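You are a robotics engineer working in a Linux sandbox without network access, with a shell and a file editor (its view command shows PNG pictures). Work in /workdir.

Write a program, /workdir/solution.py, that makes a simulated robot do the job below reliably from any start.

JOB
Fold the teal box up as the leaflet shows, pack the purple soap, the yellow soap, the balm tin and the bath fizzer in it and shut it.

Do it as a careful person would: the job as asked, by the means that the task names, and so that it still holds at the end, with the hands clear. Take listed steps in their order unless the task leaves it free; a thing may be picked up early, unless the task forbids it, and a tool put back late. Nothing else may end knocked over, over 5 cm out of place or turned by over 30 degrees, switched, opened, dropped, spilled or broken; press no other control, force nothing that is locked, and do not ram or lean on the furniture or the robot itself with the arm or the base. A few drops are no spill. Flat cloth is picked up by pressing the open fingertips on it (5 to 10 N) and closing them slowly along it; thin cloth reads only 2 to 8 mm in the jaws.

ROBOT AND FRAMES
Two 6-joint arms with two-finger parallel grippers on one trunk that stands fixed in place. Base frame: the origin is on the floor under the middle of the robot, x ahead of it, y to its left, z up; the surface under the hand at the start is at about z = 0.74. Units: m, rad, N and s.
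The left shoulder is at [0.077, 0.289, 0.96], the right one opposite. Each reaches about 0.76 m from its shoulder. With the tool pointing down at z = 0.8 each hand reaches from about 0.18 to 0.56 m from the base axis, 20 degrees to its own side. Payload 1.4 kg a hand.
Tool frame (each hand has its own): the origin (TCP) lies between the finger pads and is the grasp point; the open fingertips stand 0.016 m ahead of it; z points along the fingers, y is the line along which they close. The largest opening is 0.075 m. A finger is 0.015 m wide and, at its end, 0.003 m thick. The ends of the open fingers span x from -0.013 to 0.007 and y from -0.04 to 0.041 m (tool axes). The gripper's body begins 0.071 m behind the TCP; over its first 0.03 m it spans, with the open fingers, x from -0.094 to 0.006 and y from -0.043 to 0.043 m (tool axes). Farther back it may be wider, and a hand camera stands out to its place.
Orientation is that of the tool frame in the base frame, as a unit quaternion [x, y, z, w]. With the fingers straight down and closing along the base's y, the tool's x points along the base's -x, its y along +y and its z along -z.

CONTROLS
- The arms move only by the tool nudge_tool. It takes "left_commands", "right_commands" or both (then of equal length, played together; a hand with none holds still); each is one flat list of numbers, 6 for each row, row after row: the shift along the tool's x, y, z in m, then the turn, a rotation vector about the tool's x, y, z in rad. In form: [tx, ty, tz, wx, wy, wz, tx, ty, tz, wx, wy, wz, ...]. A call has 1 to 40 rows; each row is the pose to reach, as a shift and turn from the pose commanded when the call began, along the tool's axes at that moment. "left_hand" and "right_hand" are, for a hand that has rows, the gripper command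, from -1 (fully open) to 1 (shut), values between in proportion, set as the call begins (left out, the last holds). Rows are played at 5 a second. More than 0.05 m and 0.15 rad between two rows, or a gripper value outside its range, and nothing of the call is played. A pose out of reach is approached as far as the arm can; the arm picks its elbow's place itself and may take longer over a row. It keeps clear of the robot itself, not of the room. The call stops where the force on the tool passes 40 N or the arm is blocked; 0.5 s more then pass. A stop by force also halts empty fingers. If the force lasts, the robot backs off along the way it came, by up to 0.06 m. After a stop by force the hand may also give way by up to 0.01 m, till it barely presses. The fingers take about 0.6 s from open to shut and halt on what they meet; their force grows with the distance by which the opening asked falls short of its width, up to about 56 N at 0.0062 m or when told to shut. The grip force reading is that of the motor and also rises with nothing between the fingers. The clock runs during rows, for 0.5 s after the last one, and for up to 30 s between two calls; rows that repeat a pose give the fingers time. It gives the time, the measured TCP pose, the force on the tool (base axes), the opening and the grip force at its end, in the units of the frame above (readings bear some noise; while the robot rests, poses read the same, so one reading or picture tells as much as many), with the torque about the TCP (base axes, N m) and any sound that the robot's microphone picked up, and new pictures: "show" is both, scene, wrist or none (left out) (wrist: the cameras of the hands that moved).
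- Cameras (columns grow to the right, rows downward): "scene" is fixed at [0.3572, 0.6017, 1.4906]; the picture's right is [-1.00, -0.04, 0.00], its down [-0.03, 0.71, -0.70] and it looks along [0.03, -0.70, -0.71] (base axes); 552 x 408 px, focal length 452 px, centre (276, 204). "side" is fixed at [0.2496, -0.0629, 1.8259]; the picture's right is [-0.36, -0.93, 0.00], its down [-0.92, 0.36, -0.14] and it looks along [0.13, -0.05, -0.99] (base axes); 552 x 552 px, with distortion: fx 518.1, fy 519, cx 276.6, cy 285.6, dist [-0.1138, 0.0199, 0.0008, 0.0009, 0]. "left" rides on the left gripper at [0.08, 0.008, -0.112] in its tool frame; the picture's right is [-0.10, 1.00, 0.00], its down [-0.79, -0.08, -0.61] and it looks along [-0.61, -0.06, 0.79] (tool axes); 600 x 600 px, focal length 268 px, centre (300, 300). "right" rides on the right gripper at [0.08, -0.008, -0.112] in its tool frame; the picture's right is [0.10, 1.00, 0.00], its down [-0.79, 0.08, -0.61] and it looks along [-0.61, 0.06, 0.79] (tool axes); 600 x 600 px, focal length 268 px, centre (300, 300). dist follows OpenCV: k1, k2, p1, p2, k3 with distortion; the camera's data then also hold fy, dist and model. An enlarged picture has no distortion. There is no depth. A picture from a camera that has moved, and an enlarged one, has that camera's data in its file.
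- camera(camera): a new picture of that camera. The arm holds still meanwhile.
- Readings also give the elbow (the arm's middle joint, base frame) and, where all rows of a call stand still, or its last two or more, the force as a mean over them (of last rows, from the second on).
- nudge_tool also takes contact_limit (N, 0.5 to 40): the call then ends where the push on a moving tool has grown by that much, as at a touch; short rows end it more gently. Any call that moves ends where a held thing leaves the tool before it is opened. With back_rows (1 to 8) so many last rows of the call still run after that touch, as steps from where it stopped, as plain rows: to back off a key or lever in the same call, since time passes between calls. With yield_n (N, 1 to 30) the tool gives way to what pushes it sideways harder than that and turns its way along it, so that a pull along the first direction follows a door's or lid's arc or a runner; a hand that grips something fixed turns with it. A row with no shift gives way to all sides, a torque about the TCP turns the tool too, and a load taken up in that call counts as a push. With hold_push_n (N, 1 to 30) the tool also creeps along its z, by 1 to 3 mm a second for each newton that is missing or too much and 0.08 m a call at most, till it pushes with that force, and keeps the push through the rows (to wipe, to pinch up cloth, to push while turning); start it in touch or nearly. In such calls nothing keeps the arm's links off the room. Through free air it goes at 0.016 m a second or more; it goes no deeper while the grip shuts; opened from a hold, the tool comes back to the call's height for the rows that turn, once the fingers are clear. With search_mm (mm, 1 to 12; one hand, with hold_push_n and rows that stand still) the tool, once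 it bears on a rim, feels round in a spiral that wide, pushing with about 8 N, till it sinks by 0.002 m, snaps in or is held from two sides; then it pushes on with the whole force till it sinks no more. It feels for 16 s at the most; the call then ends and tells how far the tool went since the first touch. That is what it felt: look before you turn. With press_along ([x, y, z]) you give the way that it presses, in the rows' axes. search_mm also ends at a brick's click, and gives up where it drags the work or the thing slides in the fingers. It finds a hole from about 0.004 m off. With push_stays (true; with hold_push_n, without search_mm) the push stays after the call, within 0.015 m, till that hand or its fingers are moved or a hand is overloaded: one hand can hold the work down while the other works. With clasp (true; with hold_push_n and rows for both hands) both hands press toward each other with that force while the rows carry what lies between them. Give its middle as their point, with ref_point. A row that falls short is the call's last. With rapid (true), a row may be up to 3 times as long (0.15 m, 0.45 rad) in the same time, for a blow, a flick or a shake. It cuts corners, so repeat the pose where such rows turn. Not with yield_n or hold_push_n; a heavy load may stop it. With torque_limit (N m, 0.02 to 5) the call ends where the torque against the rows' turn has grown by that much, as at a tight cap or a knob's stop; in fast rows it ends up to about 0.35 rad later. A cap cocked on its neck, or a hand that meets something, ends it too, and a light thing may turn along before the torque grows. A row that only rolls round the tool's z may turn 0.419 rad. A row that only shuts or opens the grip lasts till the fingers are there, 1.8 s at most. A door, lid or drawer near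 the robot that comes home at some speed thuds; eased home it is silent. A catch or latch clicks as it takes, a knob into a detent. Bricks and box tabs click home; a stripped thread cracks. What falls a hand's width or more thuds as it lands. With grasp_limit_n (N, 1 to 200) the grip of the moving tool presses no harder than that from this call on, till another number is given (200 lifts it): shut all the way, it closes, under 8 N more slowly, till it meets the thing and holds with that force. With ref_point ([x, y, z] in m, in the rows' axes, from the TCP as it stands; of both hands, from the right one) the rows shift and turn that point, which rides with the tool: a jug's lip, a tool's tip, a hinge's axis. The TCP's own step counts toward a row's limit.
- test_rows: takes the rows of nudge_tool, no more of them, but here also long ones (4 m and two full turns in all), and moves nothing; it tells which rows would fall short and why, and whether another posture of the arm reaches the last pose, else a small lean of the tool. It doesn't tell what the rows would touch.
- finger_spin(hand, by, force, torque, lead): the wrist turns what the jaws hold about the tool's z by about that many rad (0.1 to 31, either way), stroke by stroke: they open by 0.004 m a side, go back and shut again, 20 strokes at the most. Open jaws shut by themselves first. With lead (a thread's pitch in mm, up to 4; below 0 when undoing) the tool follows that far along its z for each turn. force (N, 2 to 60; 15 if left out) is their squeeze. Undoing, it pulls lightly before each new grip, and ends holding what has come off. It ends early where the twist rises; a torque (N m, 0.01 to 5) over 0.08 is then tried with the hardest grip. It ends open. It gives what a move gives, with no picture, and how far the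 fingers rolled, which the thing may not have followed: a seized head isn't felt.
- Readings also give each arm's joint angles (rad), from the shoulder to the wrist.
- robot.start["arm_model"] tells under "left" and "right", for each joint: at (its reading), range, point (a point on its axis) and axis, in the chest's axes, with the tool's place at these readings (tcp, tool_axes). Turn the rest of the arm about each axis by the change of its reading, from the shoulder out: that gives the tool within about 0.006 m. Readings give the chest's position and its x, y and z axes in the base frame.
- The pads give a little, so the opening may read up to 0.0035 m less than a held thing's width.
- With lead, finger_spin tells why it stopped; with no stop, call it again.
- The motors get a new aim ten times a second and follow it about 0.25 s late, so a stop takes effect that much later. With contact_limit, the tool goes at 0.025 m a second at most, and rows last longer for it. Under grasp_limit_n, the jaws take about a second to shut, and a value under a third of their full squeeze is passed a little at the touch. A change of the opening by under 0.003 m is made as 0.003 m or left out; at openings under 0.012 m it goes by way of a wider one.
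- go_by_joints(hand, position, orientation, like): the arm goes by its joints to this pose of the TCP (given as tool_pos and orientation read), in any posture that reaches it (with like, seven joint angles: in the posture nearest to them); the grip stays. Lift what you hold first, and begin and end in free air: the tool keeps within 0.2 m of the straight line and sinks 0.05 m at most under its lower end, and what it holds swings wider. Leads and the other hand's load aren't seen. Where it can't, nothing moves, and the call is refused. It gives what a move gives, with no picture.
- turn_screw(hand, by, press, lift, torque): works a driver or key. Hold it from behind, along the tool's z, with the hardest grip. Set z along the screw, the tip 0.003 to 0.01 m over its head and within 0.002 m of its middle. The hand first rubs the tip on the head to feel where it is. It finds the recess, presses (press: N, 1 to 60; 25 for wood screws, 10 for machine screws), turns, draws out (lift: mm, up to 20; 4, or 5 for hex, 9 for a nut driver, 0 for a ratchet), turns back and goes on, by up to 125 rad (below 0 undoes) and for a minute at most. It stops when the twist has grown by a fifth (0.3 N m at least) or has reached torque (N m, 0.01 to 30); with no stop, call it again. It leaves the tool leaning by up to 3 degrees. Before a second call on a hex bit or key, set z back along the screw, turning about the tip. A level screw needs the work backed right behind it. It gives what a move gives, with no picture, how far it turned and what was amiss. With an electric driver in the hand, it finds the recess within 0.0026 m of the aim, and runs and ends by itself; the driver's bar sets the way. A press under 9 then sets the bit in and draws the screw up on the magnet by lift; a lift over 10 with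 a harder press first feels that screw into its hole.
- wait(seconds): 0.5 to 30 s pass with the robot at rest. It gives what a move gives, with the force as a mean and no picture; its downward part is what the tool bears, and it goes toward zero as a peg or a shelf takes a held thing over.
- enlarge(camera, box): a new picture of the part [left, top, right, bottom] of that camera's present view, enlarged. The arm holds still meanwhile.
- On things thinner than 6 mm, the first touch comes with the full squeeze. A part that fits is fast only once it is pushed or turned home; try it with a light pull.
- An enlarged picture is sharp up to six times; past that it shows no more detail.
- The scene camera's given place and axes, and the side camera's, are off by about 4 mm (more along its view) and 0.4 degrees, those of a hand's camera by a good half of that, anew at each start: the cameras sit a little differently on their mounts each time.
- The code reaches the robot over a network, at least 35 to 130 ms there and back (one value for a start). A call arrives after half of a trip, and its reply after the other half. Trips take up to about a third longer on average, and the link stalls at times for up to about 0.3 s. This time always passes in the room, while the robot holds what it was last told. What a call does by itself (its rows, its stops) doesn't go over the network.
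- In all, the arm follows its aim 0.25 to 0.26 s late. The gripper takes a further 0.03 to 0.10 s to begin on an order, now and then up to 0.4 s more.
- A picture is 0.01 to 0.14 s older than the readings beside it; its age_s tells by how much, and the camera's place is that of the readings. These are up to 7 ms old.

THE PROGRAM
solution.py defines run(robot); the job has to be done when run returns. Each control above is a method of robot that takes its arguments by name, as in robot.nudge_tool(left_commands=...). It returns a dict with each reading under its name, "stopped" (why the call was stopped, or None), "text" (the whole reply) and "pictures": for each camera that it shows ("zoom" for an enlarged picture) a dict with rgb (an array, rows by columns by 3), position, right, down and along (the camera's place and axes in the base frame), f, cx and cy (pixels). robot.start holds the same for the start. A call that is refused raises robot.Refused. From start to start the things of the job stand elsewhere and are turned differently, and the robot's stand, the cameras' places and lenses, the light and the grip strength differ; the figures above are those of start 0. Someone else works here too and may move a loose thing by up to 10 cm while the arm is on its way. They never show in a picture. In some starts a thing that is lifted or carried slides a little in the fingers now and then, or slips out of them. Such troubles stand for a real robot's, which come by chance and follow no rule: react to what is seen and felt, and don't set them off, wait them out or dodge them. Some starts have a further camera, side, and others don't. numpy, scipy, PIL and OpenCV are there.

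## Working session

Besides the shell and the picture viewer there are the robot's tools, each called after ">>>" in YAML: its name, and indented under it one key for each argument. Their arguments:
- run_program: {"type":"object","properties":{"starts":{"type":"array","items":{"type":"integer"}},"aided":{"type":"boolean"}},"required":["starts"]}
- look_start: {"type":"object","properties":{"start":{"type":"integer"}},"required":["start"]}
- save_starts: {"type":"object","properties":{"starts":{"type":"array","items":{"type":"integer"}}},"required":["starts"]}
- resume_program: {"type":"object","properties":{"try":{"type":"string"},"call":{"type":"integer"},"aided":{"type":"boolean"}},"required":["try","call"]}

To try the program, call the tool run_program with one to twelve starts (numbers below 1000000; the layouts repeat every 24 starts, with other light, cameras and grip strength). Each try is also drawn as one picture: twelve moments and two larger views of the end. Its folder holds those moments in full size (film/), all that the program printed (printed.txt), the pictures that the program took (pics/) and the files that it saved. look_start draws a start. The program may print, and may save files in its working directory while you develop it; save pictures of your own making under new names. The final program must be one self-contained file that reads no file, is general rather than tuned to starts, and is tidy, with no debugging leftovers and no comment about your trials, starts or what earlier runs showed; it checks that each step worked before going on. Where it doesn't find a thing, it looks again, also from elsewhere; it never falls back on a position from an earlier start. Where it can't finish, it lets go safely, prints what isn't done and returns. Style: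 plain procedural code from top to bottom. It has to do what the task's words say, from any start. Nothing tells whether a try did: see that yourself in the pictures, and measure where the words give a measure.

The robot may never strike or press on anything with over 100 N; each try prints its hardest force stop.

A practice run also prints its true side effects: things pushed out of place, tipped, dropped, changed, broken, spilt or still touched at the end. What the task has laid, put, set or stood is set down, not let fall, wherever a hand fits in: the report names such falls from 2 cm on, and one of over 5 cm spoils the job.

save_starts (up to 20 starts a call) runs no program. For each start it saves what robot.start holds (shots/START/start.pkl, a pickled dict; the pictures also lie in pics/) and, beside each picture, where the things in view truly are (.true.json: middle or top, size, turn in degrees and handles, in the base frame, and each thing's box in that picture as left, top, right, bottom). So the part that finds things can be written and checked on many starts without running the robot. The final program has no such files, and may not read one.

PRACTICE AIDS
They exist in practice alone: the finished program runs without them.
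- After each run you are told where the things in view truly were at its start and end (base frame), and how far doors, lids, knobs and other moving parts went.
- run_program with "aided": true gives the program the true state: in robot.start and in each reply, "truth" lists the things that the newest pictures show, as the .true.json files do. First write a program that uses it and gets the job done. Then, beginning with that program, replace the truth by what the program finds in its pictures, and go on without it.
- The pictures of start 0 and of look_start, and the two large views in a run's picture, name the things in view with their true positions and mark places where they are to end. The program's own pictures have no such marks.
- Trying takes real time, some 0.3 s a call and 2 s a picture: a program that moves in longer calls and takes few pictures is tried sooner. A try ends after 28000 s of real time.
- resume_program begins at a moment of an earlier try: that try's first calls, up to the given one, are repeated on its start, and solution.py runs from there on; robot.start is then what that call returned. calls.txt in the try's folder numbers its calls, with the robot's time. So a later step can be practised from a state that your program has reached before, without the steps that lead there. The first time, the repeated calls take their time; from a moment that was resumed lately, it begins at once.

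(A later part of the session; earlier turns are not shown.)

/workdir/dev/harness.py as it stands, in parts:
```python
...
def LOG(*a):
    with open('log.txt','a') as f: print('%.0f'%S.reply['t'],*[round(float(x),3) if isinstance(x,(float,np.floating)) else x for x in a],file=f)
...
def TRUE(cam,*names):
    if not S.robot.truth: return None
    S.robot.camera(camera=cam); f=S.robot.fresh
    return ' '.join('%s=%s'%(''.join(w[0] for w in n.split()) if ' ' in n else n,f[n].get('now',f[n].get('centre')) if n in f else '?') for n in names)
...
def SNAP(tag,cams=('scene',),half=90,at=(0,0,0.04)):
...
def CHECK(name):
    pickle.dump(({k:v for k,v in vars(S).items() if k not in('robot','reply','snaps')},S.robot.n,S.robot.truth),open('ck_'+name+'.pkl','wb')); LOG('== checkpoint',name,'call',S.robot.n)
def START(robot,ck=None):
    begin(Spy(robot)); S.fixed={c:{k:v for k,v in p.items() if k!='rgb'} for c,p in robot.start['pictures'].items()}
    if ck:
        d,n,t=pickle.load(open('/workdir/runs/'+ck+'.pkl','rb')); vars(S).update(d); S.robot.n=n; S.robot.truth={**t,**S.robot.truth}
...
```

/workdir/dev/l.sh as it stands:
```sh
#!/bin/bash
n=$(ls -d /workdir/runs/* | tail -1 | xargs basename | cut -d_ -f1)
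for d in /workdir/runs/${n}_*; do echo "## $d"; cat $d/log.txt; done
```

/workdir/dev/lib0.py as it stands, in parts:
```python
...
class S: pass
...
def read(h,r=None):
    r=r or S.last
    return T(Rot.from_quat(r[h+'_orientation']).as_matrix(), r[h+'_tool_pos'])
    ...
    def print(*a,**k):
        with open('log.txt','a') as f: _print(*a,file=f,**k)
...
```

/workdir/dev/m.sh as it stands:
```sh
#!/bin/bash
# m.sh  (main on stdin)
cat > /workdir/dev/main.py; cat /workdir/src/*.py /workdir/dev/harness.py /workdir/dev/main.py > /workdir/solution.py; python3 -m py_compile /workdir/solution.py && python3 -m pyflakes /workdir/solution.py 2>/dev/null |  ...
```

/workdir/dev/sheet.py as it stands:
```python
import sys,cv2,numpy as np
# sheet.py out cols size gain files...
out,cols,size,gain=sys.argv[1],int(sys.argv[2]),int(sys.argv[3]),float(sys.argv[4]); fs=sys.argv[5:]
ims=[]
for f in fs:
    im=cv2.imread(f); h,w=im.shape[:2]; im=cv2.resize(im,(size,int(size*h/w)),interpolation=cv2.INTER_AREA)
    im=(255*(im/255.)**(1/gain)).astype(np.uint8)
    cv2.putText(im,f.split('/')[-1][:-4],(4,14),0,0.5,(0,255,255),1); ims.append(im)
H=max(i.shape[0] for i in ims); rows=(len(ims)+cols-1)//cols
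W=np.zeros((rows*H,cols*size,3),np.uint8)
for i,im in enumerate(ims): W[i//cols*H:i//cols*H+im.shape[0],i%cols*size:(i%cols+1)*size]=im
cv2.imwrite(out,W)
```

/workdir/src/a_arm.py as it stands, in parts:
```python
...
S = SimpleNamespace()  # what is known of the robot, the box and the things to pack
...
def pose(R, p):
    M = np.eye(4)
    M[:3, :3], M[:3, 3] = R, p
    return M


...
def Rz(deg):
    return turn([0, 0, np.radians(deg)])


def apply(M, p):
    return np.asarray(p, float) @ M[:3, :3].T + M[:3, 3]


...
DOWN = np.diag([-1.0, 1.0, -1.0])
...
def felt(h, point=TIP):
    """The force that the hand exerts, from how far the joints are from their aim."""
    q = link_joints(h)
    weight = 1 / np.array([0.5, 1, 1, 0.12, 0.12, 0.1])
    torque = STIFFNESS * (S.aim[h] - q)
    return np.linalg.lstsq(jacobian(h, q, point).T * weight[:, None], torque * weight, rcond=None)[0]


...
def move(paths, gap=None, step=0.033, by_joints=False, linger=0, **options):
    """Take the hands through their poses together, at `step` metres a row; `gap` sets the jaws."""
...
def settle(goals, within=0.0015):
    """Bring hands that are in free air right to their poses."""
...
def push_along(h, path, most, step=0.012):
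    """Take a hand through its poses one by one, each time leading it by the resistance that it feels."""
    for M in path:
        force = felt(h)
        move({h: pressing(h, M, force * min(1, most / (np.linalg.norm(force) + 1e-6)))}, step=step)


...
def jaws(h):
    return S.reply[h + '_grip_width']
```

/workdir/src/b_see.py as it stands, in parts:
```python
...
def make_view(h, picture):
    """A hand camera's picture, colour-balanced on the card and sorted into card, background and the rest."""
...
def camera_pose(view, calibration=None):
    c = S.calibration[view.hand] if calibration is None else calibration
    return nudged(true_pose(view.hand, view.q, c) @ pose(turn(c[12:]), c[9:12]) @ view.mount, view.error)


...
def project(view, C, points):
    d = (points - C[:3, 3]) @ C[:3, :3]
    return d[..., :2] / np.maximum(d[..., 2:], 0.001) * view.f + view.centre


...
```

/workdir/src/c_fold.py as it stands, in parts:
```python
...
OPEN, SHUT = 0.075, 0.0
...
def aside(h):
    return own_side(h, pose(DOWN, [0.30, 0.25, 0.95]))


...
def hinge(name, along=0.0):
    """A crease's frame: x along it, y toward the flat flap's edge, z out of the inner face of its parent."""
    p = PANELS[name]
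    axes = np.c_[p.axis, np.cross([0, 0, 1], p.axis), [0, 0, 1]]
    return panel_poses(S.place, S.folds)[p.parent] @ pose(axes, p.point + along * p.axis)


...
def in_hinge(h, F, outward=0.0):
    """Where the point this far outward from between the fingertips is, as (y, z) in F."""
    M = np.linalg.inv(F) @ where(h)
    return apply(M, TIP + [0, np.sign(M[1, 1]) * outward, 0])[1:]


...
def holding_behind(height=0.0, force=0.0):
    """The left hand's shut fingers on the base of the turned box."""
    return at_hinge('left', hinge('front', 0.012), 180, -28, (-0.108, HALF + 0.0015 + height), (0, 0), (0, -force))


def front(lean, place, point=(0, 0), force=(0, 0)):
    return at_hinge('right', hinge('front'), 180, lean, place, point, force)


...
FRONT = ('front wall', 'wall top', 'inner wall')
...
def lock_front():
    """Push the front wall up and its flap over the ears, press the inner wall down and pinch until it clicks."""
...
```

```bash
cd /workdir; for r in 035_start7 035_start8; do echo "## $r"; grep -E " up | set |lbe|\(1[0-9]+, 1\)" runs/$r/log.txt | cut -c1-170; done
```

```text
## 035_start7
190 up ls=28.6 [0.0359 0.0116] [ 0.2 -4.3  0.7]
192 up ls=44.5 [0.0288 0.0215] [ 0.2 -4.9  1.3]
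193 up ls=65.1 [0.0169 0.0301] [ 0.7 -5.8 -0.3]
194 up ls=86.8 [0.0027 0.0307] [ 0.9 -5.9 -1.6]
195 up ls=106.7 [-0.0081  0.0297] [ 1.1 -5.4 -1.9]
196 up ls=119.4 [-0.0149  0.0275] [ 1.4 -5.1 -2.4]
197 up ls=132.7 [-0.0207  0.0234] [ 1.6 -4.6 -2.7]
198 up ls=134.5 [-0.0213  0.0223] [ 1.7 -4.4 -3.7]
210 set left side 79.137 [ 0.4055  0.0648 -0.1118] ls=79.6
217 up rs=25.9 [0.0323 0.0137] [-0.7  2.6  1.5]
218 up rs=36.7 [0.0278 0.021 ] [-1.4  2.6  2.3]
220 up rs=49.1 [0.0208 0.0282] [-1.9  3.7  0.9]
221 up rs=62.0 [0.0126 0.0316] [-1.3  6.3 -2. ]
222 up rs=86.0 [-0.004   0.0279] [-0.8  6.2 -1.8]
223 up rs=109.1 [-0.0146  0.0269] [ 0.1  5.9 -2. ]
224 up rs=128.0 [-0.0216  0.0236] [ 0.8  5.1 -1.8]
225 up rs=131.6 [-0.0241  0.0228] [ 1.8  4.7 -2.4]
237 set right side 82.78 [ 0.4051  0.0683 -0.1078] rs=77.7
237  lbe=-0.8 lfe=-0.8 ls=79.6 rs=77.7 [[0.41, 0.068, 0.742], -96.0, 0]
247 (25, 2.5) lbe=43.9 ls=79.6 [-0.6 -1.1  0.8]
249 (55, 1) lbe=66.2 ls=79.7 [-1.5  0.3  0.7]
251 (100, 1) lbe=124.3 ls=82.4 [-1.6  0.6  0.4]
252 (130, 1) lbe=148.1 ls=75.6 [-0.3  0.4  0. ]
259 set left back ear lbe=85.7 ls=73.2
271 (100, 1) lfe=98.8 ls=86.5 [ 1.1 -0.3 -0.3]
272 (145, 1) lfe=147.4 ls=73.4 [0.8 0.1 0.1]
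280 set left front ear lfe=85.3 ls=73.3
299 (100, 1) rbe=129.9 rs=82.7 [-0.8 -0.1 -0. ]
300 (130, 1) rbe=151.1 rs=72.8 [-0.3 -0.6  0.3]
307 set right back ear rbe=87.6 rs=71.2
319 (100, 1) rfe=106.9 rs=86.3 [0.8 0.1 0.2]
321 (145, 1) rfe=148.5 rs=73.2 [ 0.7 -0.6 -0.2]
328 set right front ear rfe=85.9 rs=73.2
335  lbe=85.7 lfe=85.3 ls=73.3 rbe=87.6 rfe=85.9 rs=73.2 [[0.41, 0.068, 0.742], -96.0, 0]
358  lbe=85.6 lfe=85.2 rbe=87.5 rfe=85.8 [[0.335, 0.009, 0.742], -3.0, 0]
391  fw=11.5 lbe=85.6 lfe=84.7 rbe=87.5 rfe=85.3 [[0.335, 0.007, 0.742], -3.0, 0]
414  fw=25.1 iw=1.4 lbe=85.6 lfe=84.7 ls=78.1 rbe=87.5 rfe=85.3 rs=75.1 wt=21.2 [[0.335, 0.007, 0.741], -3.0, 0]
## 035_start8
203 up ls=31.7 [0.0346 0.013 ] [-0.2 -4.2  1. ]
204 up ls=47.8 [0.027  0.0228] [-0.7 -4.4  1.8]
206 up ls=69.5 [0.014  0.0309] [-0.4 -4.8  0.2]
207 up ls=82.8 [0.0044 0.0319] [-0.3 -5.5 -2. ]
208 up ls=105.1 [-0.0085  0.0301] [-0.  -5.1 -2.5]
209 up ls=120.0 [-0.016   0.0269] [ 0.1 -4.4 -2.3]
210 up ls=131.0 [-0.0213  0.0235] [ 0.1 -3.6 -2.3]
211 up ls=134.5 [-0.0227  0.0219] [ 0.2 -3.1 -2.7]
223 set left side 78.823 [ 0.4047  0.0684 -0.0156] ls=79.5
230 up rs=25.0 [0.032  0.0122] [-0.4  2.4  2. ]
232 up rs=37.2 [0.0283 0.023 ] [-0.4  3.   1.9]
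233 up rs=48.2 [0.022  0.0299] [-0.2  5.  -0.4]
234 up rs=59.6 [0.0148 0.0326] [ 0.2  7.7 -3.6]
235 up rs=99.9 [-0.0107  0.029 ] [ 0.7  7.2 -2.7]
236 up rs=123.3 [-0.0212  0.0251] [ 1.3  5.8 -1.3]
237 up rs=127.7 [-0.0232  0.0245] [ 1.5  5.  -1.5]
238 up rs=128.9 [-0.0239  0.0237] [ 2.   4.9 -2.4]
250 set right side 80.729 [ 0.4041  0.0708 -0.0092] rs=76.1
250  lbe=-0.6 lfe=-0.7 ls=79.5 rs=76.1 [[0.409, 0.067, 0.742], -92.0, 0]
260 (25, 2.5) lbe=45.4 ls=83.4 [-0.9 -1.   0.4]
262 (55, 1) lbe=67.2 ls=81.0 [-0.8 -0.   0.5]
264 (100, 1) lbe=123.5 ls=83.6 [-1.1  0.4  0.5]
265 (130, 1) lbe=147.6 ls=76.8 [-0.3  0.6  0.6]
272 set left back ear lbe=85.5 ls=73.7
285 (100, 1) lfe=100.6 ls=85.7 [ 0.6 -0.1  0.7]
286 (145, 1) lfe=141.6 ls=75.0 [0.8 0.3 0. ]
293 set left front ear lfe=81.7 ls=75.0
312 (100, 1) rbe=128.1 rs=81.1 [-1.1 -0.2  0.4]
313 (130, 1) rbe=148.9 rs=72.8 [-0.3 -0.5  0.6]
320 set right back ear rbe=86.2 rs=70.7
333 (100, 1) rfe=108.6 rs=86.8 [ 1.1  0.2 -0.2]
334 (145, 1) rfe=153.9 rs=72.1 [ 0.7 -0.6  0.4]
341 set right front ear rfe=89.2 rs=72.1
349  lbe=85.4 lfe=81.7 ls=75.0 rbe=86.2 rfe=89.2 rs=72.1 [[0.409, 0.067, 0.742], -92.0, 0]
372  lbe=85.4 lfe=81.6 rbe=86.1 rfe=89.1 [[0.329, 0.004, 0.742], -4.0, 0]
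```

```bash
cd /workdir; python3 dev/sheet.py /tmp/s.png 3 480 1.6 runs/036_start7/snap0[2-9]*.png runs/039_start7/snap02*.png; python3 - <<'E'
import json
d=json.load(open('/workdir/shots/7/pics/000_scene.true.json'))
print(type(d)); 
for t in (d if isinstance(d,list) else d.get('things',d)): print(str(t)[:420])
E
```

```text
<class 'dict'>
{'name': 'teal box', 'centre': [0.338, -0.02, 0.741], 'size': [0.183, 0.153, 0.003], 'yaw': -121.0, 'tilt': 0, 'foot_top_z': [0.74, 0.743], 'box': [194, 161, 264, 215]}
{'name': 'purple soap', 'centre': [0.295, 0.186, 0.751], 'size': [0.066, 0.042, 0.022], 'yaw': -87.0, 'tilt': 0, 'foot_top_z': [0.74, 0.762], 'box': [186, 131, 206, 152]}
{'name': 'teal box inside', 'top': [0.339, -0.021, 0.743], 'size': [0.156, 0.116], 'yaw': -121.0}
{'name': 'yellow soap', 'centre': [0.467, -0.314, 0.751], 'size': [0.066, 0.042, 0.022], 'yaw': 113.0, 'tilt': 0, 'foot_top_z': [0.74, 0.762], 'box': [300, 236, 330, 263]}
{'name': 'balm tin', 'centre': [0.441, 0.221, 0.75], 'size': [0.043, 0.043, 0.02], 'yaw': -100.0, 'tilt': 0, 'foot_top_z': [0.74, 0.76]}
{'name': 'bath fizzer', 'centre': [0.371, -0.275, 0.752], 'size': [0.046, 0.046, 0.024], 'yaw': 64.0, 'tilt': 0, 'foot_top_z': [0.74, 0.764], 'box': [264, 239, 283, 258]}
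{'name': 'teal box wall top', 'centre': [0.232, 0.043, 0.741], 'moves': 'turns', 'axis': [0.52, 0.86, 0.0], 'pivot': [0.235, 0.041, 0.741], 'now': -0.0, 'shut_open': [90.0, 0.0], 'box': [177, 159, 198, 204]}
{'name': 'teal box front wall', 'centre': [0.253, 0.031, 0.741], 'moves': 'turns', 'axis': [0.52, 0.86, 0.0], 'pivot': [0.272, 0.019, 0.741], 'now': -0.0, 'shut_open': [90.0, 0.0], 'box': [178, 159, 212, 207]}
{'name': 'teal box inner wall', 'centre': [0.211, 0.056, 0.741], 'handles': [[0.2, 0.063, 0.741]], 'moves': 'turns', 'axis': [0.52, 0.86, 0.0], 'pivot': [0.229, 0.045, 0.741], 'now': 0.0, 'shut_open': [90.0, 0.0], 'box': [168, 158, 195, 203]}
{'name': 'teal box left front ear', 'centre': [0.31, 0.128, 0.741], 'handles': [[0.287, 0.132, 0.741]], 'moves': 'turns', 'axis': [0.52, 0.86, 0.0], 'pivot': [0.333, 0.115, 0.741], 'now': -0.0, 'shut_open': [90.0, 0.0], 'box': [195, 150, 217, 161]}
{'name': 'teal box left side', 'centre': [0.396, 0.077, 0.741], 'moves': 'turns', 'axis': [0.86, -0.52, 0.0], 'pivot': [0.385, 0.058, 0.741], 'now': 0.0, 'shut_open': [90.0, 0.0], 'box': [213, 151, 266, 167]}
{'name': 'teal box right front ear', 'centre': [0.193, -0.065, 0.741], 'handles': [[0.178, -0.051, 0.741]], 'moves': 'turns', 'axis': [0.52, 0.86, 0.0], 'pivot': [0.216, -0.08, 0.741], 'now': -0.0, 'shut_open': [90.0, 0.0], 'box': [174, 204, 195, 218]}
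{'name': 'teal box right side', 'centre': [0.279, -0.117, 0.741], 'moves': 'turns', 'axis': [-0.86, 0.52, 0.0], 'pivot': [0.291, -0.099, 0.741], 'now': 0.0, 'shut_open': [90.0, 0.0], 'box': [191, 206, 249, 227]}
{'name': 'teal box right back ear', 'centre': [0.363, -0.167, 0.741], 'handles': [[0.381, -0.173, 0.741]], 'moves': 'turns', 'axis': [-0.52, -0.86, 0.0], 'pivot': [0.342, -0.155, 0.741], 'now': 0.0, 'shut_open': [90.0, 0.0], 'box': [246, 215, 268, 228]}
{'name': 'teal box back wall', 'centre': [0.422, -0.071, 0.741], 'moves': 'turns', 'axis': [-0.52, -0.86, 0.0], 'pivot': [0.403, -0.06, 0.741], 'now': -0.0, 'shut_open': [90.0, 0.0], 'box': [250, 168, 279, 217]}
{'name': 'teal box left back ear', 'centre': [0.479, 0.026, 0.741], 'handles': [[0.49, 0.01, 0.741]], 'moves': 'turns', 'axis': [-0.52, -0.86, 0.0], 'pivot': [0.459, 0.04, 0.741], 'now': 0.0, 'shut_open': [90.0, 0.0], 'box': [263, 158, 282, 170]}
```

View /tmp/s.png

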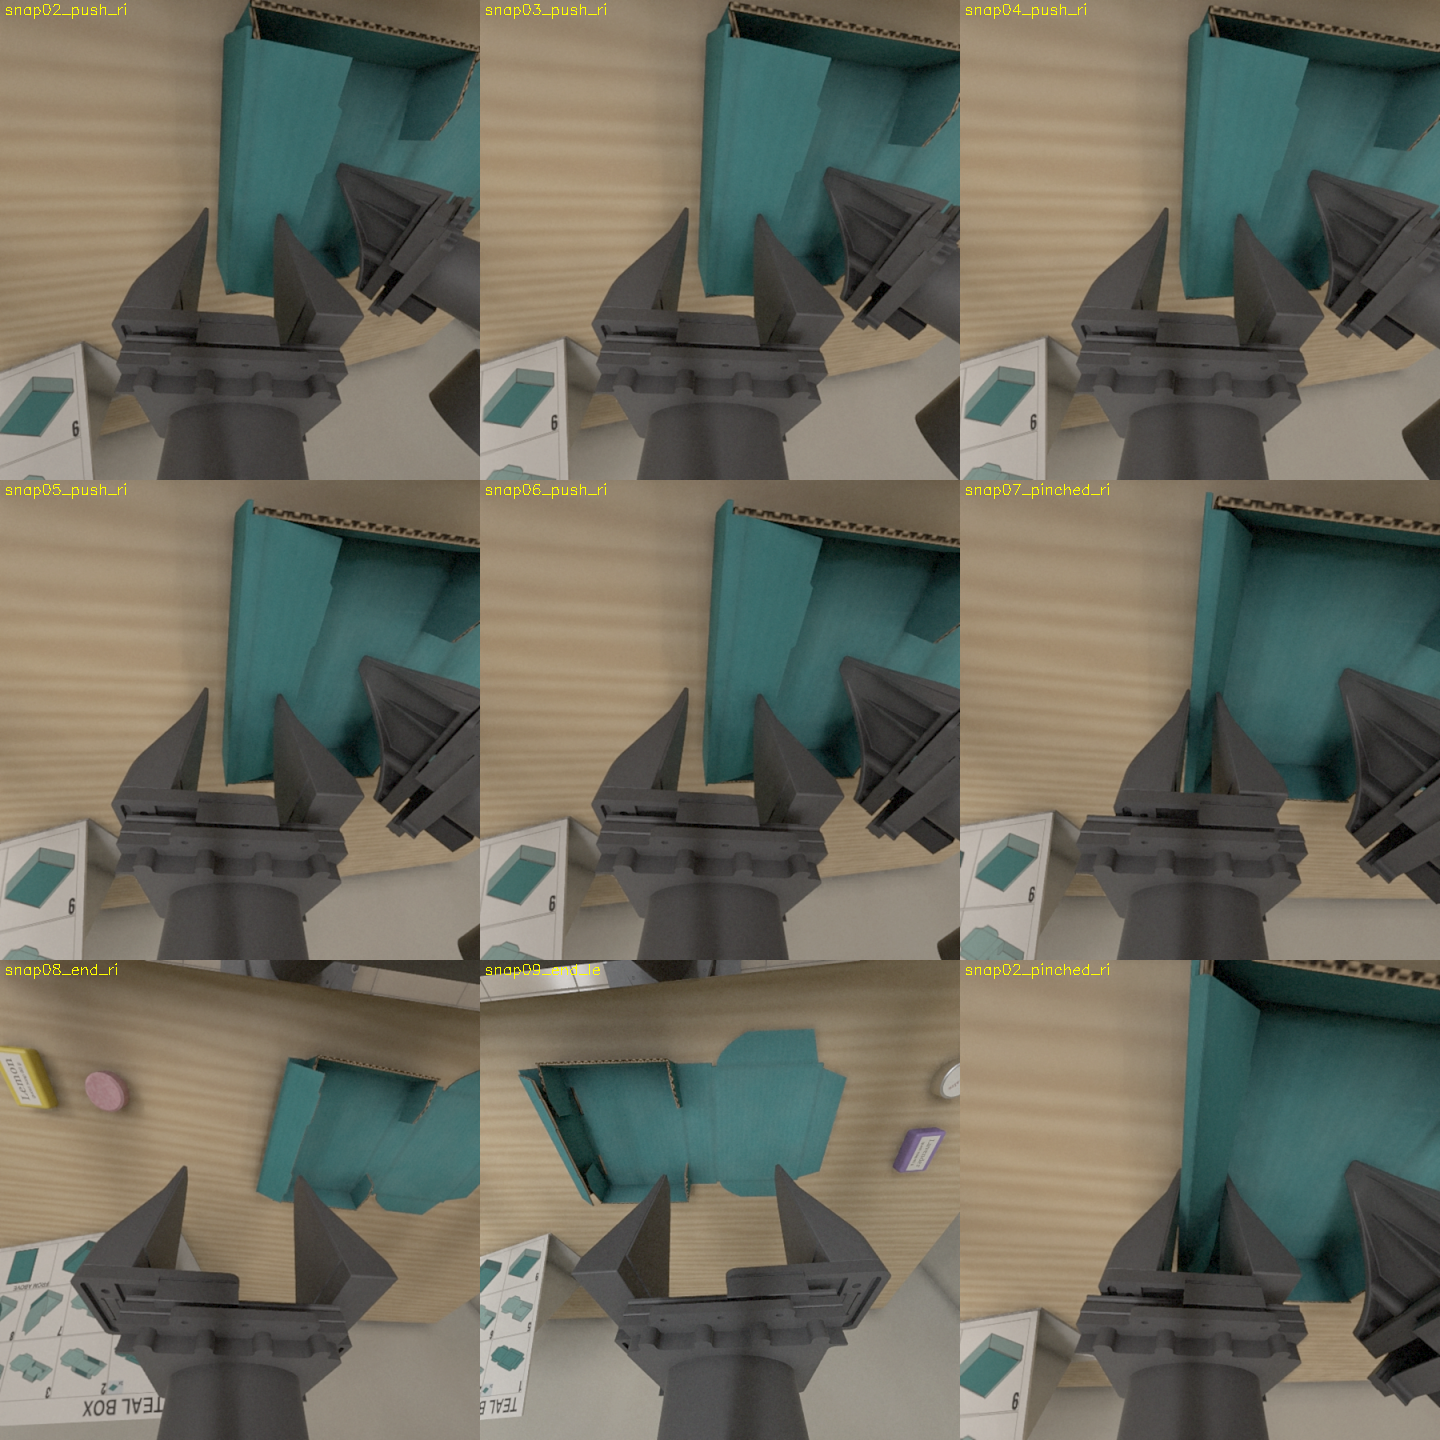

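```bash
cd /workdir; sed -n '/^def lock_front/,/^# ----/p' runs/036_start7/solution.py | head -60; tail -12 runs/039_start7/solution.py | head -3; cat dev/main.py
```

```text
def lock_front():
    """Push the front wall up and its flap over the ears, press the inner wall down and pinch until it clicks."""
    gap = 0.046
    inner = (-gap / 2 - 0.002, 0)
    move({'right': [front(20, (0.11, 0.08), inner), front(20, (0.10, 0.045), inner)]}, {'right': gap})
    for lean, place, force in ((20, (0.06, 0.05), (-1, 0)), (20, (0.025, 0.066), (-2, 0)), (20, (-0.005, 0.069), (-3, 0)), (18, (-0.022, 0.066), (-3, -2)),
                               (14, (-0.031, 0.056), (-1, -4)), (10, (-0.034, 0.044), (1, -6)), (8, (-0.034, 0.036), (3, -9)), (6, (-0.033, 0.03), (5, -12)), (4, (-0.028, 0.022), (5, -8))):
        move({'right': front(lean, place, inner, force)}, step=0.012)
        LOG(place, TRUE('right', *FRONT, 'left side', 'right side', 'left front ear', 'right front ear'), in_hinge('right', hinge('front'), inner[0]), felt('right').round(1))
        if place[0] < -0.02: SNAP('push', ['right'])
    move({'right': front(0, (-0.0035, 0.026), (0, 0), (0, -4))}, {'right': SHUT}, step=0.005, linger=3, grasp_limit_n=25)
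    LOG('pinched', jaws('right'), TRUE('right', *FRONT, 'left side', 'right side'), in_hinge('right', hinge('front')), S.sounds)
    move({}, {'right': 0.03}, linger=1, grasp_limit_n=200)
    move({'right': front(0, (-0.006, 0.010))}, step=0.012, linger=1)
    LOG('low', TRUE('right', *FRONT, 'left side', 'right side'), in_hinge('right', hinge('front')), felt('right').round(1))
    move({}, {'right': SHUT}, linger=4, grasp_limit_n=25)
    LOG('pinched', jaws('right'), TRUE('right', *FRONT, 'left side', 'right side'), in_hinge('right', hinge('front')), S.sounds)
    SNAP('pinched', ['right'])
    for n in (6, 14):
        move({'right': front(0, (-0.004, 0.010), (0, 0), (0, -n))}, step=0.012, linger=1)
        LOG('pressed', jaws('right'), TRUE('right', *FRONT, 'left side', 'right side'), in_hinge('right', hinge('front')), S.sounds)
    move({'right': front(0, (-0.004, 0.010))}, step=0.012, linger=1)
    move({}, {'right': 0.04}, linger=2, grasp_limit_n=200)
    LOG('opened', TRUE('right', *FRONT, 'left side', 'right side'))


# ---------------------------------------------------------------- moving the things
    S.snaps=getattr(S,'snaps',0)+1; cv2.imwrite('snap%02d_%s.png'%(S.snaps,tag),im[...,::-1])
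_play = play_rows
def play_rows(rows, gap, options):
def main(robot):
    START(robot,'035_start7/ck_top'); S.max_stops=6
    lock_front(); CHECK('pinched')
    rise(HANDS); go_home(); ALL(); SNAP('end',['right','left'])
    CHECK('locked')
```

```bash
cd /workdir; python3 - <<'E'
s=open('src/c_fold.py').read()
i=s.index('def lock_front():')
s=s[:i]+'''def lock_front():
    """Push the front wall up and its flap over the ears, press the inner wall down and pinch until it clicks."""
    def leading(gap, lean, place, force=(0, 0)):
        return front(lean, place, (-gap / 2 - 0.002, 0), force)

    def tip():
        return in_hinge('right', hinge('front'), -jaws('right') / 2 - 0.002)

    def bear(gap, lean, y, force):
        sideways = np.clip(hinge('front')[:3, 1] @ felt('right'), -5, 5)
        move({'right': leading(gap, lean, (y, tip()[1]), (sideways, -force))}, {'right': gap}, step=0.012)
        tell((y, force))

    def tell(tag):
        LOG(tag, jaws('right'), TRUE('right', *FRONT, 'left side', 'right side', 'left front ear', 'right front ear'), tip(), felt('right').round(1))

    wide, narrow = 0.046, 0.036
    move({'right': [leading(wide, 20, (0.11, 0.08)), leading(wide, 20, (0.10, 0.045))]}, {'right': wide})
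    move({'right': [leading(wide, 20, (0.06, 0.05), (-1, 0)), leading(wide, 20, (0.025, 0.066), (-2, 0)),
                    leading(wide, 20, (-0.005, 0.069), (-3, 0)), leading(wide, 18, (-0.022, 0.066), (-3, -2)),
                    leading(wide, 14, (-0.031, 0.056), (-1, -4))]}, step=0.012)
    tell('over')
    for force in (12, 16, 19, 22, 24):
        bear(wide, 10, -0.035, force)
        if tip()[1] < 0.044:
            break
    for y in (-0.032, -0.029):
        bear(wide, 10, y, 4)
    for force in (8, 11, 14, 17):
        bear(narrow, 6, -0.032, force)
        if tip()[1] < 0.03:
            break
    for z in (0.018, 0.012, 0.007):
        push_along('right', [leading(narrow, 0, (-0.035, z))], 12, 0.006)
        tell(z)
    SNAP('low', ['right'])
    move({'right': front(0, (-0.0035, 0.007))}, {'right': SHUT}, step=0.004, linger=3, grasp_limit_n=20)
    tell('pinched')
    SNAP('pinched', ['right'])
    move({}, {'right': SHUT}, linger=3, grasp_limit_n=50)
    tell('hard')
    move({}, {'right': 0.03}, linger=2, grasp_limit_n=200)
    tell('opened')
'''
open('src/c_fold.py','w').write(s)
E
dev/m.sh <<'EOF'
def main(robot):
    START(robot,'035_start7/ck_top'); S.max_stops=6
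    lock_front(); CHECK('pinched')
EOF
```

```text
(no output)
```

>>> resume_program:
  try: "035_start7"
  call: 302
  aided: true

```text
start 7: the program ran to its end; ended at 442 s after 35 calls; force stops 0; side effects: gift box is still touched; picture: runs/040_start7/film.png
truly, at the start (base frame, m): teal box middle [0.338, -0.02, 0.741], turned -121.0 degrees; purple soap middle [0.295, 0.186, 0.751], turned -87.0 degrees; teal box inside top [0.339, -0.021, 0.743], turned -121.0 degrees; yellow soap middle [0.467, -0.314, 0.751], turned 113.0 degrees; balm tin middle [0.441, 0.221, 0.75], turned -100.0 degrees; bath fizzer middle [0.371, -0.275, 0.752], turned 64.0 degrees; teal box wall top middle [0.232, 0.043, 0.741], turned to -0.0 degrees (shut 90.0, open 0.0); teal box front wall middle [0.253, 0.031, 0.741], turned to -0.0 degrees (shut 90.0, open 0.0); teal box inner wall middle [0.211, 0.056, 0.741], turned to 0.0 degrees (shut 90.0, open 0.0); teal box left front ear middle [0.31, 0.128, 0.741], turned to -0.0 degrees (shut 90.0, open 0.0); teal box left side middle [0.396, 0.077, 0.741], turned to 0.0 degrees (shut 90.0, open 0.0); teal box right front ear middle [0.193, -0.065, 0.741], turned to -0.0 degrees (shut 90.0, open 0.0); teal box right side middle [0.279, -0.117, 0.741], turned to 0.0 degrees (shut 90.0, open 0.0); teal box right back ear middle [0.363, -0.167, 0.741], turned to 0.0 degrees (shut 90.0, open 0.0); teal box back wall middle [0.422, -0.071, 0.741], turned to -0.0 degrees (shut 90.0, open 0.0); teal box left back ear middle [0.479, 0.026, 0.741], turned to 0.0 degrees (shut 90.0, open 0.0)
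truly, at the end (base frame, m): teal box middle [0.335, 0.006, 0.741], turned -3.0 degrees; purple soap middle [0.387, 0.441, 0.751], turned 1.0 degrees; teal box inside top [0.335, 0.008, 0.743], turned -3.0 degrees; yellow soap middle [0.293, -0.411, 0.751], turned -179.0 degrees; balm tin middle [0.287, 0.442, 0.75], turned -47.0 degrees; bath fizzer middle [0.297, -0.313, 0.752], turned 56.0 degrees; teal box front wall middle [0.331, -0.07, 0.763], turned to 89.7 degrees (shut 90.0, open 0.0); teal box inner wall middle [0.331, -0.063, 0.766], turned to 108.0 degrees (shut 90.0, open 0.0); teal box wall top middle [0.331, -0.067, 0.786], turned to 69.9 degrees (shut 90.0, open 0.0); teal box back wall middle [0.339, 0.104, 0.742], turned to 0.0 degrees (shut 90.0, open 0.0); teal box left back ear middle [0.27, 0.085, 0.764], turned to 85.6 degrees (shut 90.0, open 0.0); teal box left front ear middle [0.266, -0.064, 0.764], turned to 89.6 degrees (shut 90.0, open 0.0); teal box right front ear middle [0.396, -0.07, 0.764], turned to 89.6 degrees (shut 90.0, open 0.0); teal box right back ear middle [0.406, 0.077, 0.764], turned to 87.4 degrees (shut 90.0, open 0.0); teal box left side middle [0.242, 0.011, 0.763], turned to 88.1 degrees (shut 90.0, open 0.0); teal box right side middle [0.427, 0.002, 0.763], turned to 88.1 degrees (shut 90.0, open 0.0)
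truly, parts that move: teal box wall top turns from 90 (shut) to 0 (open) degrees: -0 at the start, -0 to 97.2 on the way, 69.9 at the end; teal box front wall turns from 90 (shut) to 0 (open) degrees: -0 at the start, -0 to 93.8 on the way, 89.7 at the end; teal box inner wall turns from 90 (shut) to 0 (open) degrees: 0 at the start, 0 to 109.4 on the way, 108 at the end; teal box left front ear turns from 90 (shut) to 0 (open) degrees: -0 at the start, -0 to 113 on the way, 89.6 at the end; teal box left side turns from 90 (shut) to 0 (open) degrees: 0 at the start, 0 to 91.7 on the way, 88.1 at the end; teal box right front ear turns from 90 (shut) to 0 (open) degrees: -0 at the start, -0 to 113.4 on the way, 89.6 at the end; teal box right side turns from 90 (shut) to 0 (open) degrees: 0 at the start, 0 to 91.9 on the way, 88.1 at the end; teal box right back ear turns from 90 (shut) to 0 (open) degrees: 0 at the start, 0 to 87.5 on the way, 87.4 at the end
```

```bash
cd /workdir; dev/l.sh
```

```text
## /workdir/runs/040_start7
420 over 0.046 fw=93.8 wt=50.2 iw=11.0 ls=77.7 rs=77.4 lfe=108.0 rfe=108.4 [-0.0326  0.0591] [ 0.1  0.9 -5.5]
422 (-0.035, 12) 0.046 fw=93.5 wt=58.2 iw=13.7 ls=79.8 rs=79.7 lfe=111.6 rfe=111.8 [-0.0341  0.0534] [  0.1  -0.8 -10.1]
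423 (-0.035, 16) 0.047 fw=92.3 wt=66.0 iw=17.9 ls=83.4 rs=83.4 lfe=113.0 rfe=113.3 [-0.0334  0.047 ] [  0.3  -3.  -14.4]
424 (-0.035, 19) 0.047 fw=90.3 wt=83.7 iw=18.8 ls=91.7 rs=91.9 lfe=109.3 rfe=110.9 [-0.0314  0.0379] [  0.1  -5.6 -16.4]
426 (-0.032, 4) 0.046 fw=81.8 wt=92.1 iw=16.8 ls=91.2 rs=91.6 lfe=95.9 rfe=98.6 [-0.0252  0.0396] [-0.  -3.4 -7.6]
427 (-0.029, 4) 0.046 fw=81.1 wt=92.6 iw=15.6 ls=90.5 rs=90.5 lfe=89.1 rfe=89.1 [-0.0253  0.0402] [ 0.  -2.6 -6.1]
428 (-0.032, 8) 0.036 fw=80.7 wt=92.1 iw=16.8 ls=90.1 rs=90.1 lfe=89.0 rfe=89.0 [-0.0245  0.0404] [-0.1 -1.9 -9.8]
429 (-0.032, 11) 0.036 fw=81.1 wt=90.4 iw=21.0 ls=90.1 rs=90.1 lfe=89.1 rfe=89.1 [-0.0248  0.039 ] [ -0.1  -1.7 -12. ]
430 (-0.032, 14) 0.036 fw=87.4 wt=90.1 iw=51.3 ls=89.4 rs=89.3 lfe=89.4 rfe=89.5 [-0.0233  0.0316] [ -0.2  -2.3 -11.9]
431 (-0.032, 17) 0.036 fw=88.5 wt=97.2 iw=60.4 ls=89.9 rs=89.9 lfe=89.5 rfe=89.5 [-0.0224  0.0096] [-0.7 -4.9 -6.8]
433 0.018 0.036 fw=88.5 wt=96.8 iw=60.9 ls=90.0 rs=90.0 lfe=89.5 rfe=89.5 [-0.0237  0.006 ] [-0.9 -4.2 -1.9]
434 0.012 0.036 fw=88.4 wt=96.6 iw=58.9 ls=90.0 rs=90.0 lfe=89.5 rfe=89.5 [-0.025   0.0072] [-0.9 -2.8 -0.6]
436 0.007 0.036 fw=88.2 wt=95.9 iw=52.1 ls=89.9 rs=89.9 lfe=89.5 rfe=89.5 [-0.0306  0.008 ] [-0.4 -2.1 -1.7]
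439 pinched 0.019 fw=88.4 wt=82.6 iw=82.2 ls=88.5 rs=88.5 lfe=89.4 rfe=89.5 [-0.0202  0.0071] [ 0.4 -1.4  0.6]
440 hard 0.009 fw=89.9 wt=70.8 iw=109.4 ls=88.2 rs=88.2 lfe=89.6 rfe=89.6 [-0.0109  0.007 ] [ 0.4 -0.8 -0. ]
442 opened 0.029 fw=89.7 wt=69.9 iw=108.0 ls=88.1 rs=88.1 lfe=89.6 rfe=89.6 [-0.02   0.007] [ 0.2 -0.5 -0.1]
442 == checkpoint pinched call 337
```

```bash
cd /workdir; dev/m.sh <<'EOF'
def main(robot):
    START(robot,'040_start7/ck_pinched'); S.max_stops=6
    def tell(tag):
        LOG(tag, jaws('right'), TRUE('right', *FRONT, 'left side', 'right side', 'left front ear', 'right front ear'), in_hinge('right', hinge('front')), felt('right').round(1))
    move({'right': front(0,(-0.004,0.06))}, step=0.02)
    tell('up')
    move({}, {'right': SHUT}, linger=2)
    settle({'right': front(0,(-0.005,0.054))})
    SNAP('above',['right','left'])
    for n in (0,5,10,16,22,28):
        move({'right': front(0,(-0.005,0.046),(0,0),(0,-n))}, step=0.01, linger=1)
        tell(n)
    move({'right': front(0,(-0.005,0.06))}, step=0.02)
    tell('up')
    SNAP('done',['right','left'])
    LOG(S.sounds)
    CHECK('pressed')
EOF
```

```text
(no output)
```

>>> resume_program:
  try: "040_start7"
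  call: 337
  aided: true

```text
start 7: the program ran to its end; ended at 457 s after 23 calls; force stops 0; side effects: gift box is still touched; picture: runs/041_start7/film.png
truly, at the start (base frame, m): teal box middle [0.338, -0.02, 0.741], turned -121.0 degrees; purple soap middle [0.295, 0.186, 0.751], turned -87.0 degrees; teal box inside top [0.339, -0.021, 0.743], turned -121.0 degrees; yellow soap middle [0.467, -0.314, 0.751], turned 113.0 degrees; balm tin middle [0.441, 0.221, 0.75], turned -100.0 degrees; bath fizzer middle [0.371, -0.275, 0.752], turned 64.0 degrees; teal box wall top middle [0.232, 0.043, 0.741], turned to -0.0 degrees (shut 90.0, open 0.0); teal box front wall middle [0.253, 0.031, 0.741], turned to -0.0 degrees (shut 90.0, open 0.0); teal box inner wall middle [0.211, 0.056, 0.741], turned to 0.0 degrees (shut 90.0, open 0.0); teal box left front ear middle [0.31, 0.128, 0.741], turned to -0.0 degrees (shut 90.0, open 0.0); teal box left side middle [0.396, 0.077, 0.741], turned to 0.0 degrees (shut 90.0, open 0.0); teal box right front ear middle [0.193, -0.065, 0.741], turned to -0.0 degrees (shut 90.0, open 0.0); teal box right side middle [0.279, -0.117, 0.741], turned to 0.0 degrees (shut 90.0, open 0.0); teal box right back ear middle [0.363, -0.167, 0.741], turned to 0.0 degrees (shut 90.0, open 0.0); teal box back wall middle [0.422, -0.071, 0.741], turned to -0.0 degrees (shut 90.0, open 0.0); teal box left back ear middle [0.479, 0.026, 0.741], turned to 0.0 degrees (shut 90.0, open 0.0)
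truly, at the end (base frame, m): teal box middle [0.335, 0.006, 0.741], turned -3.0 degrees; purple soap middle [0.387, 0.441, 0.751], turned 1.0 degrees; teal box inside top [0.335, 0.008, 0.743], turned -3.0 degrees; yellow soap middle [0.293, -0.411, 0.751], turned -179.0 degrees; balm tin middle [0.287, 0.442, 0.75], turned -47.0 degrees; bath fizzer middle [0.297, -0.313, 0.752], turned 56.0 degrees; teal box wall top middle [0.331, -0.067, 0.786], turned to 70.1 degrees (shut 90.0, open 0.0); teal box inner wall middle [0.331, -0.063, 0.766], turned to 107.1 degrees (shut 90.0, open 0.0); teal box front wall middle [0.331, -0.07, 0.763], turned to 89.6 degrees (shut 90.0, open 0.0); teal box back wall middle [0.339, 0.104, 0.742], turned to 0.0 degrees (shut 90.0, open 0.0); teal box left back ear middle [0.27, 0.085, 0.764], turned to 85.6 degrees (shut 90.0, open 0.0); teal box left front ear middle [0.266, -0.064, 0.764], turned to 89.5 degrees (shut 90.0, open 0.0); teal box right front ear middle [0.396, -0.07, 0.764], turned to 89.5 degrees (shut 90.0, open 0.0); teal box right back ear middle [0.406, 0.077, 0.764], turned to 87.4 degrees (shut 90.0, open 0.0); teal box left side middle [0.242, 0.011, 0.763], turned to 88.1 degrees (shut 90.0, open 0.0); teal box right side middle [0.427, 0.002, 0.763], turned to 88.1 degrees (shut 90.0, open 0.0)
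truly, parts that move: teal box wall top turns from 90 (shut) to 0 (open) degrees: -0 at the start, -0 to 97.2 on the way, 70.1 at the end; teal box front wall turns from 90 (shut) to 0 (open) degrees: -0 at the start, -0 to 93.8 on the way, 89.6 at the end; teal box inner wall turns from 90 (shut) to 0 (open) degrees: 0 at the start, 0 to 109.4 on the way, 107.1 at the end; teal box left front ear turns from 90 (shut) to 0 (open) degrees: -0 at the start, -0 to 113 on the way, 89.5 at the end; teal box left side turns from 90 (shut) to 0 (open) degrees: 0 at the start, 0 to 91.7 on the way, 88.1 at the end; teal box right front ear turns from 90 (shut) to 0 (open) degrees: -0 at the start, -0 to 113.4 on the way, 89.5 at the end; teal box right side turns from 90 (shut) to 0 (open) degrees: 0 at the start, 0 to 91.9 on the way, 88.1 at the end; teal box right back ear turns from 90 (shut) to 0 (open) degrees: 0 at the start, 0 to 87.5 on the way, 87.4 at the end
```

```bash
cd /workdir; dev/l.sh; cat runs/041*/calls.txt | tail -3
```

```text
## /workdir/runs/041_start7
443 up 0.029 fw=89.7 wt=69.9 iw=108.0 ls=88.1 rs=88.1 lfe=89.6 rfe=89.6 [-0.0049  0.059 ] [ 0.3 -0.5  0.2]
448 0 0.0 fw=89.7 wt=69.9 iw=107.7 ls=88.1 rs=88.1 lfe=89.6 rfe=89.6 [-0.0046  0.0473] [-0.1 -0.  -0.3]
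450 5 0.0 fw=89.6 wt=70.0 iw=107.6 ls=88.1 rs=88.1 lfe=89.6 rfe=89.6 [-0.0041  0.0467] [ 0.1 -0.  -5. ]
451 10 0.0 fw=89.6 wt=70.1 iw=107.5 ls=88.1 rs=88.1 lfe=89.5 rfe=89.5 [-0.0038  0.046 ] [ 0.3 -0.1 -9.8]
452 16 0.0 fw=89.6 wt=70.2 iw=107.3 ls=88.1 rs=88.1 lfe=89.5 rfe=89.5 [-0.0041  0.0453] [  0.6  -0.2 -15.5]
454 22 0.0 fw=89.6 wt=70.3 iw=107.2 ls=88.2 rs=88.2 lfe=89.5 rfe=89.5 [-0.0037  0.0446] [  0.8  -0.4 -21.4]
455 28 0.0 fw=89.6 wt=70.3 iw=107.0 ls=88.2 rs=88.2 lfe=89.5 rfe=89.5 [-0.0014  0.0407] [  1.   -0.7 -25.7]
457 up 0.0 fw=89.6 wt=70.1 iw=107.1 ls=88.1 rs=88.1 lfe=89.5 rfe=89.5 [-0.004   0.0578] [ 0.4 -0.1  0.9]
457 []
457 == checkpoint pressed call 360
358 456.7 s camera
359 456.8 s camera
360 456.9 s camera
```

```bash
cd /workdir; dev/m.sh <<'EOF'
def main(robot):
    START(robot,'041_start7/ck_pressed'); S.max_stops=6
    move({'left':[holding_behind(), holding_behind(0.07)]}); move({'right':aside('right')},by_joints=True)
    F=hinge('front')
    # left camera looks at the foot of the inner wall
    def zoom(h,tag,point,half):
        p=S.robot.camera(camera=h)['pictures'][h]
        v=make_view(h,p); u,w=project(v,camera_pose(v),point[None])[0]
        im=S.robot.enlarge(camera=h,box=[int(max(0,u-half)),int(max(0,w-half)),int(min(600,u+half)),int(min(600,w+half))])['pictures']['zoom']['rgb']
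        S.snaps=getattr(S,'snaps',0)+1; cv2.imwrite('snap%02d_%s.png'%(S.snaps,tag),im[...,::-1])
    M=F@pose(np.eye(3),[0,-0.06,0.03]); R=Rz(-90)@DOWN
    move({'left':pose(R,M[:3,3]+[0,0,0.016])},{'left':OPEN},by_joints=True)
    SNAP('in',['left'])
    zoom('left','tab',apply(F,[0.05,-0.007,0.002]),55)
    zoom('left','tab',apply(F,[-0.05,-0.007,0.002]),55)
    for y in (0.05,-0.05): SNAP('sc',['scene'],half=25,at=(-0.07,y,0.005))
EOF
```

```text
(no output)
```

>>> resume_program:
  try: "041_start7"
  call: 360
  aided: true

```text
start 7: the program ran to its end; ended at 466 s after 10 calls; force stops 0; side effects: none; picture: runs/042_start7/film.png
truly, at the start (base frame, m): teal box middle [0.338, -0.02, 0.741], turned -121.0 degrees; purple soap middle [0.295, 0.186, 0.751], turned -87.0 degrees; teal box inside top [0.339, -0.021, 0.743], turned -121.0 degrees; yellow soap middle [0.467, -0.314, 0.751], turned 113.0 degrees; balm tin middle [0.441, 0.221, 0.75], turned -100.0 degrees; bath fizzer middle [0.371, -0.275, 0.752], turned 64.0 degrees; teal box wall top middle [0.232, 0.043, 0.741], turned to -0.0 degrees (shut 90.0, open 0.0); teal box front wall middle [0.253, 0.031, 0.741], turned to -0.0 degrees (shut 90.0, open 0.0); teal box inner wall middle [0.211, 0.056, 0.741], turned to 0.0 degrees (shut 90.0, open 0.0); teal box left front ear middle [0.31, 0.128, 0.741], turned to -0.0 degrees (shut 90.0, open 0.0); teal box left side middle [0.396, 0.077, 0.741], turned to 0.0 degrees (shut 90.0, open 0.0); teal box right front ear middle [0.193, -0.065, 0.741], turned to -0.0 degrees (shut 90.0, open 0.0); teal box right side middle [0.279, -0.117, 0.741], turned to 0.0 degrees (shut 90.0, open 0.0); teal box right back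 ear middle [0.363, -0.167, 0.741], turned to 0.0 degrees (shut 90.0, open 0.0); teal box back wall middle [0.422, -0.071, 0.741], turned to -0.0 degrees (shut 90.0, open 0.0); teal box left back ear middle [0.479, 0.026, 0.741], turned to 0.0 degrees (shut 90.0, open 0.0)
truly, at the end (base frame, m): teal box middle [0.335, 0.006, 0.742], turned -3.0 degrees; purple soap middle [0.387, 0.441, 0.751], turned 1.0 degrees; teal box inside top [0.335, 0.008, 0.743], turned -3.0 degrees; yellow soap middle [0.293, -0.411, 0.751], turned -179.0 degrees; balm tin middle [0.287, 0.442, 0.75], turned -47.0 degrees; bath fizzer middle [0.297, -0.313, 0.752], turned 56.0 degrees; teal box inner wall middle [0.331, -0.075, 0.788], turned to 59.9 degrees (shut 90.0, open 0.0); teal box front wall middle [0.33, -0.084, 0.759], turned to 52.0 degrees (shut 90.0, open 0.0); teal box wall top middle [0.33, -0.096, 0.779], turned to 52.6 degrees (shut 90.0, open 0.0); teal box left front ear middle [0.263, -0.066, 0.766], turned to 85.0 degrees (shut 90.0, open 0.0); teal box right front ear middle [0.398, -0.073, 0.766], turned to 85.1 degrees (shut 90.0, open 0.0); teal box left side middle [0.24, 0.011, 0.763], turned to 82.2 degrees (shut 90.0, open 0.0); teal box right side middle [0.429, 0.001, 0.763], turned to 82.2 degrees (shut 90.0, open 0.0); teal box right back ear middle [0.408, 0.077, 0.766], turned to 87.4 degrees (shut 90.0, open 0.0); teal box left back ear middle [0.268, 0.084, 0.766], turned to 85.6 degrees (shut 90.0, open 0.0); teal box back wall middle [0.339, 0.104, 0.742], turned to 0.0 degrees (shut 90.0, open 0.0)
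truly, parts that move: teal box wall top turns from 90 (shut) to 0 (open) degrees: -0 at the start, -0 to 70.3 on the way, 52.6 at the end; teal box front wall turns from 90 (shut) to 0 (open) degrees: -0 at the start, -0 to 89.7 on the way, 52 at the end; teal box inner wall turns from 90 (shut) to 0 (open) degrees: 0 at the start, 0 to 108 on the way, 59.9 at the end; teal box left front ear turns from 90 (shut) to 0 (open) degrees: -0 at the start, -0 to 89.6 on the way, 85 at the end; teal box left side turns from 90 (shut) to 0 (open) degrees: 0 at the start, 0 to 88.2 on the way, 82.2 at the end; teal box right front ear turns from 90 (shut) to 0 (open) degrees: -0 at the start, -0 to 85.1 on the way, 85.1 at the end; teal box right side turns from 90 (shut) to 0 (open) degrees: 0 at the start, 0 to 88.2 on the way, 82.2 at the end; teal box right back ear turns from 90 (shut) to 0 (open) degrees: 0 at the start, 0 to 87.4 on the way, 87.4 at the end
```

```bash
cd /workdir; dev/l.sh; python3 dev/sheet.py /tmp/s.png 3 500 1.8 runs/042*/snap*.png
```

```text
## /workdir/runs/042_start7cat: /workdir/runs/042_start7/log.txt: No such file or directory
```

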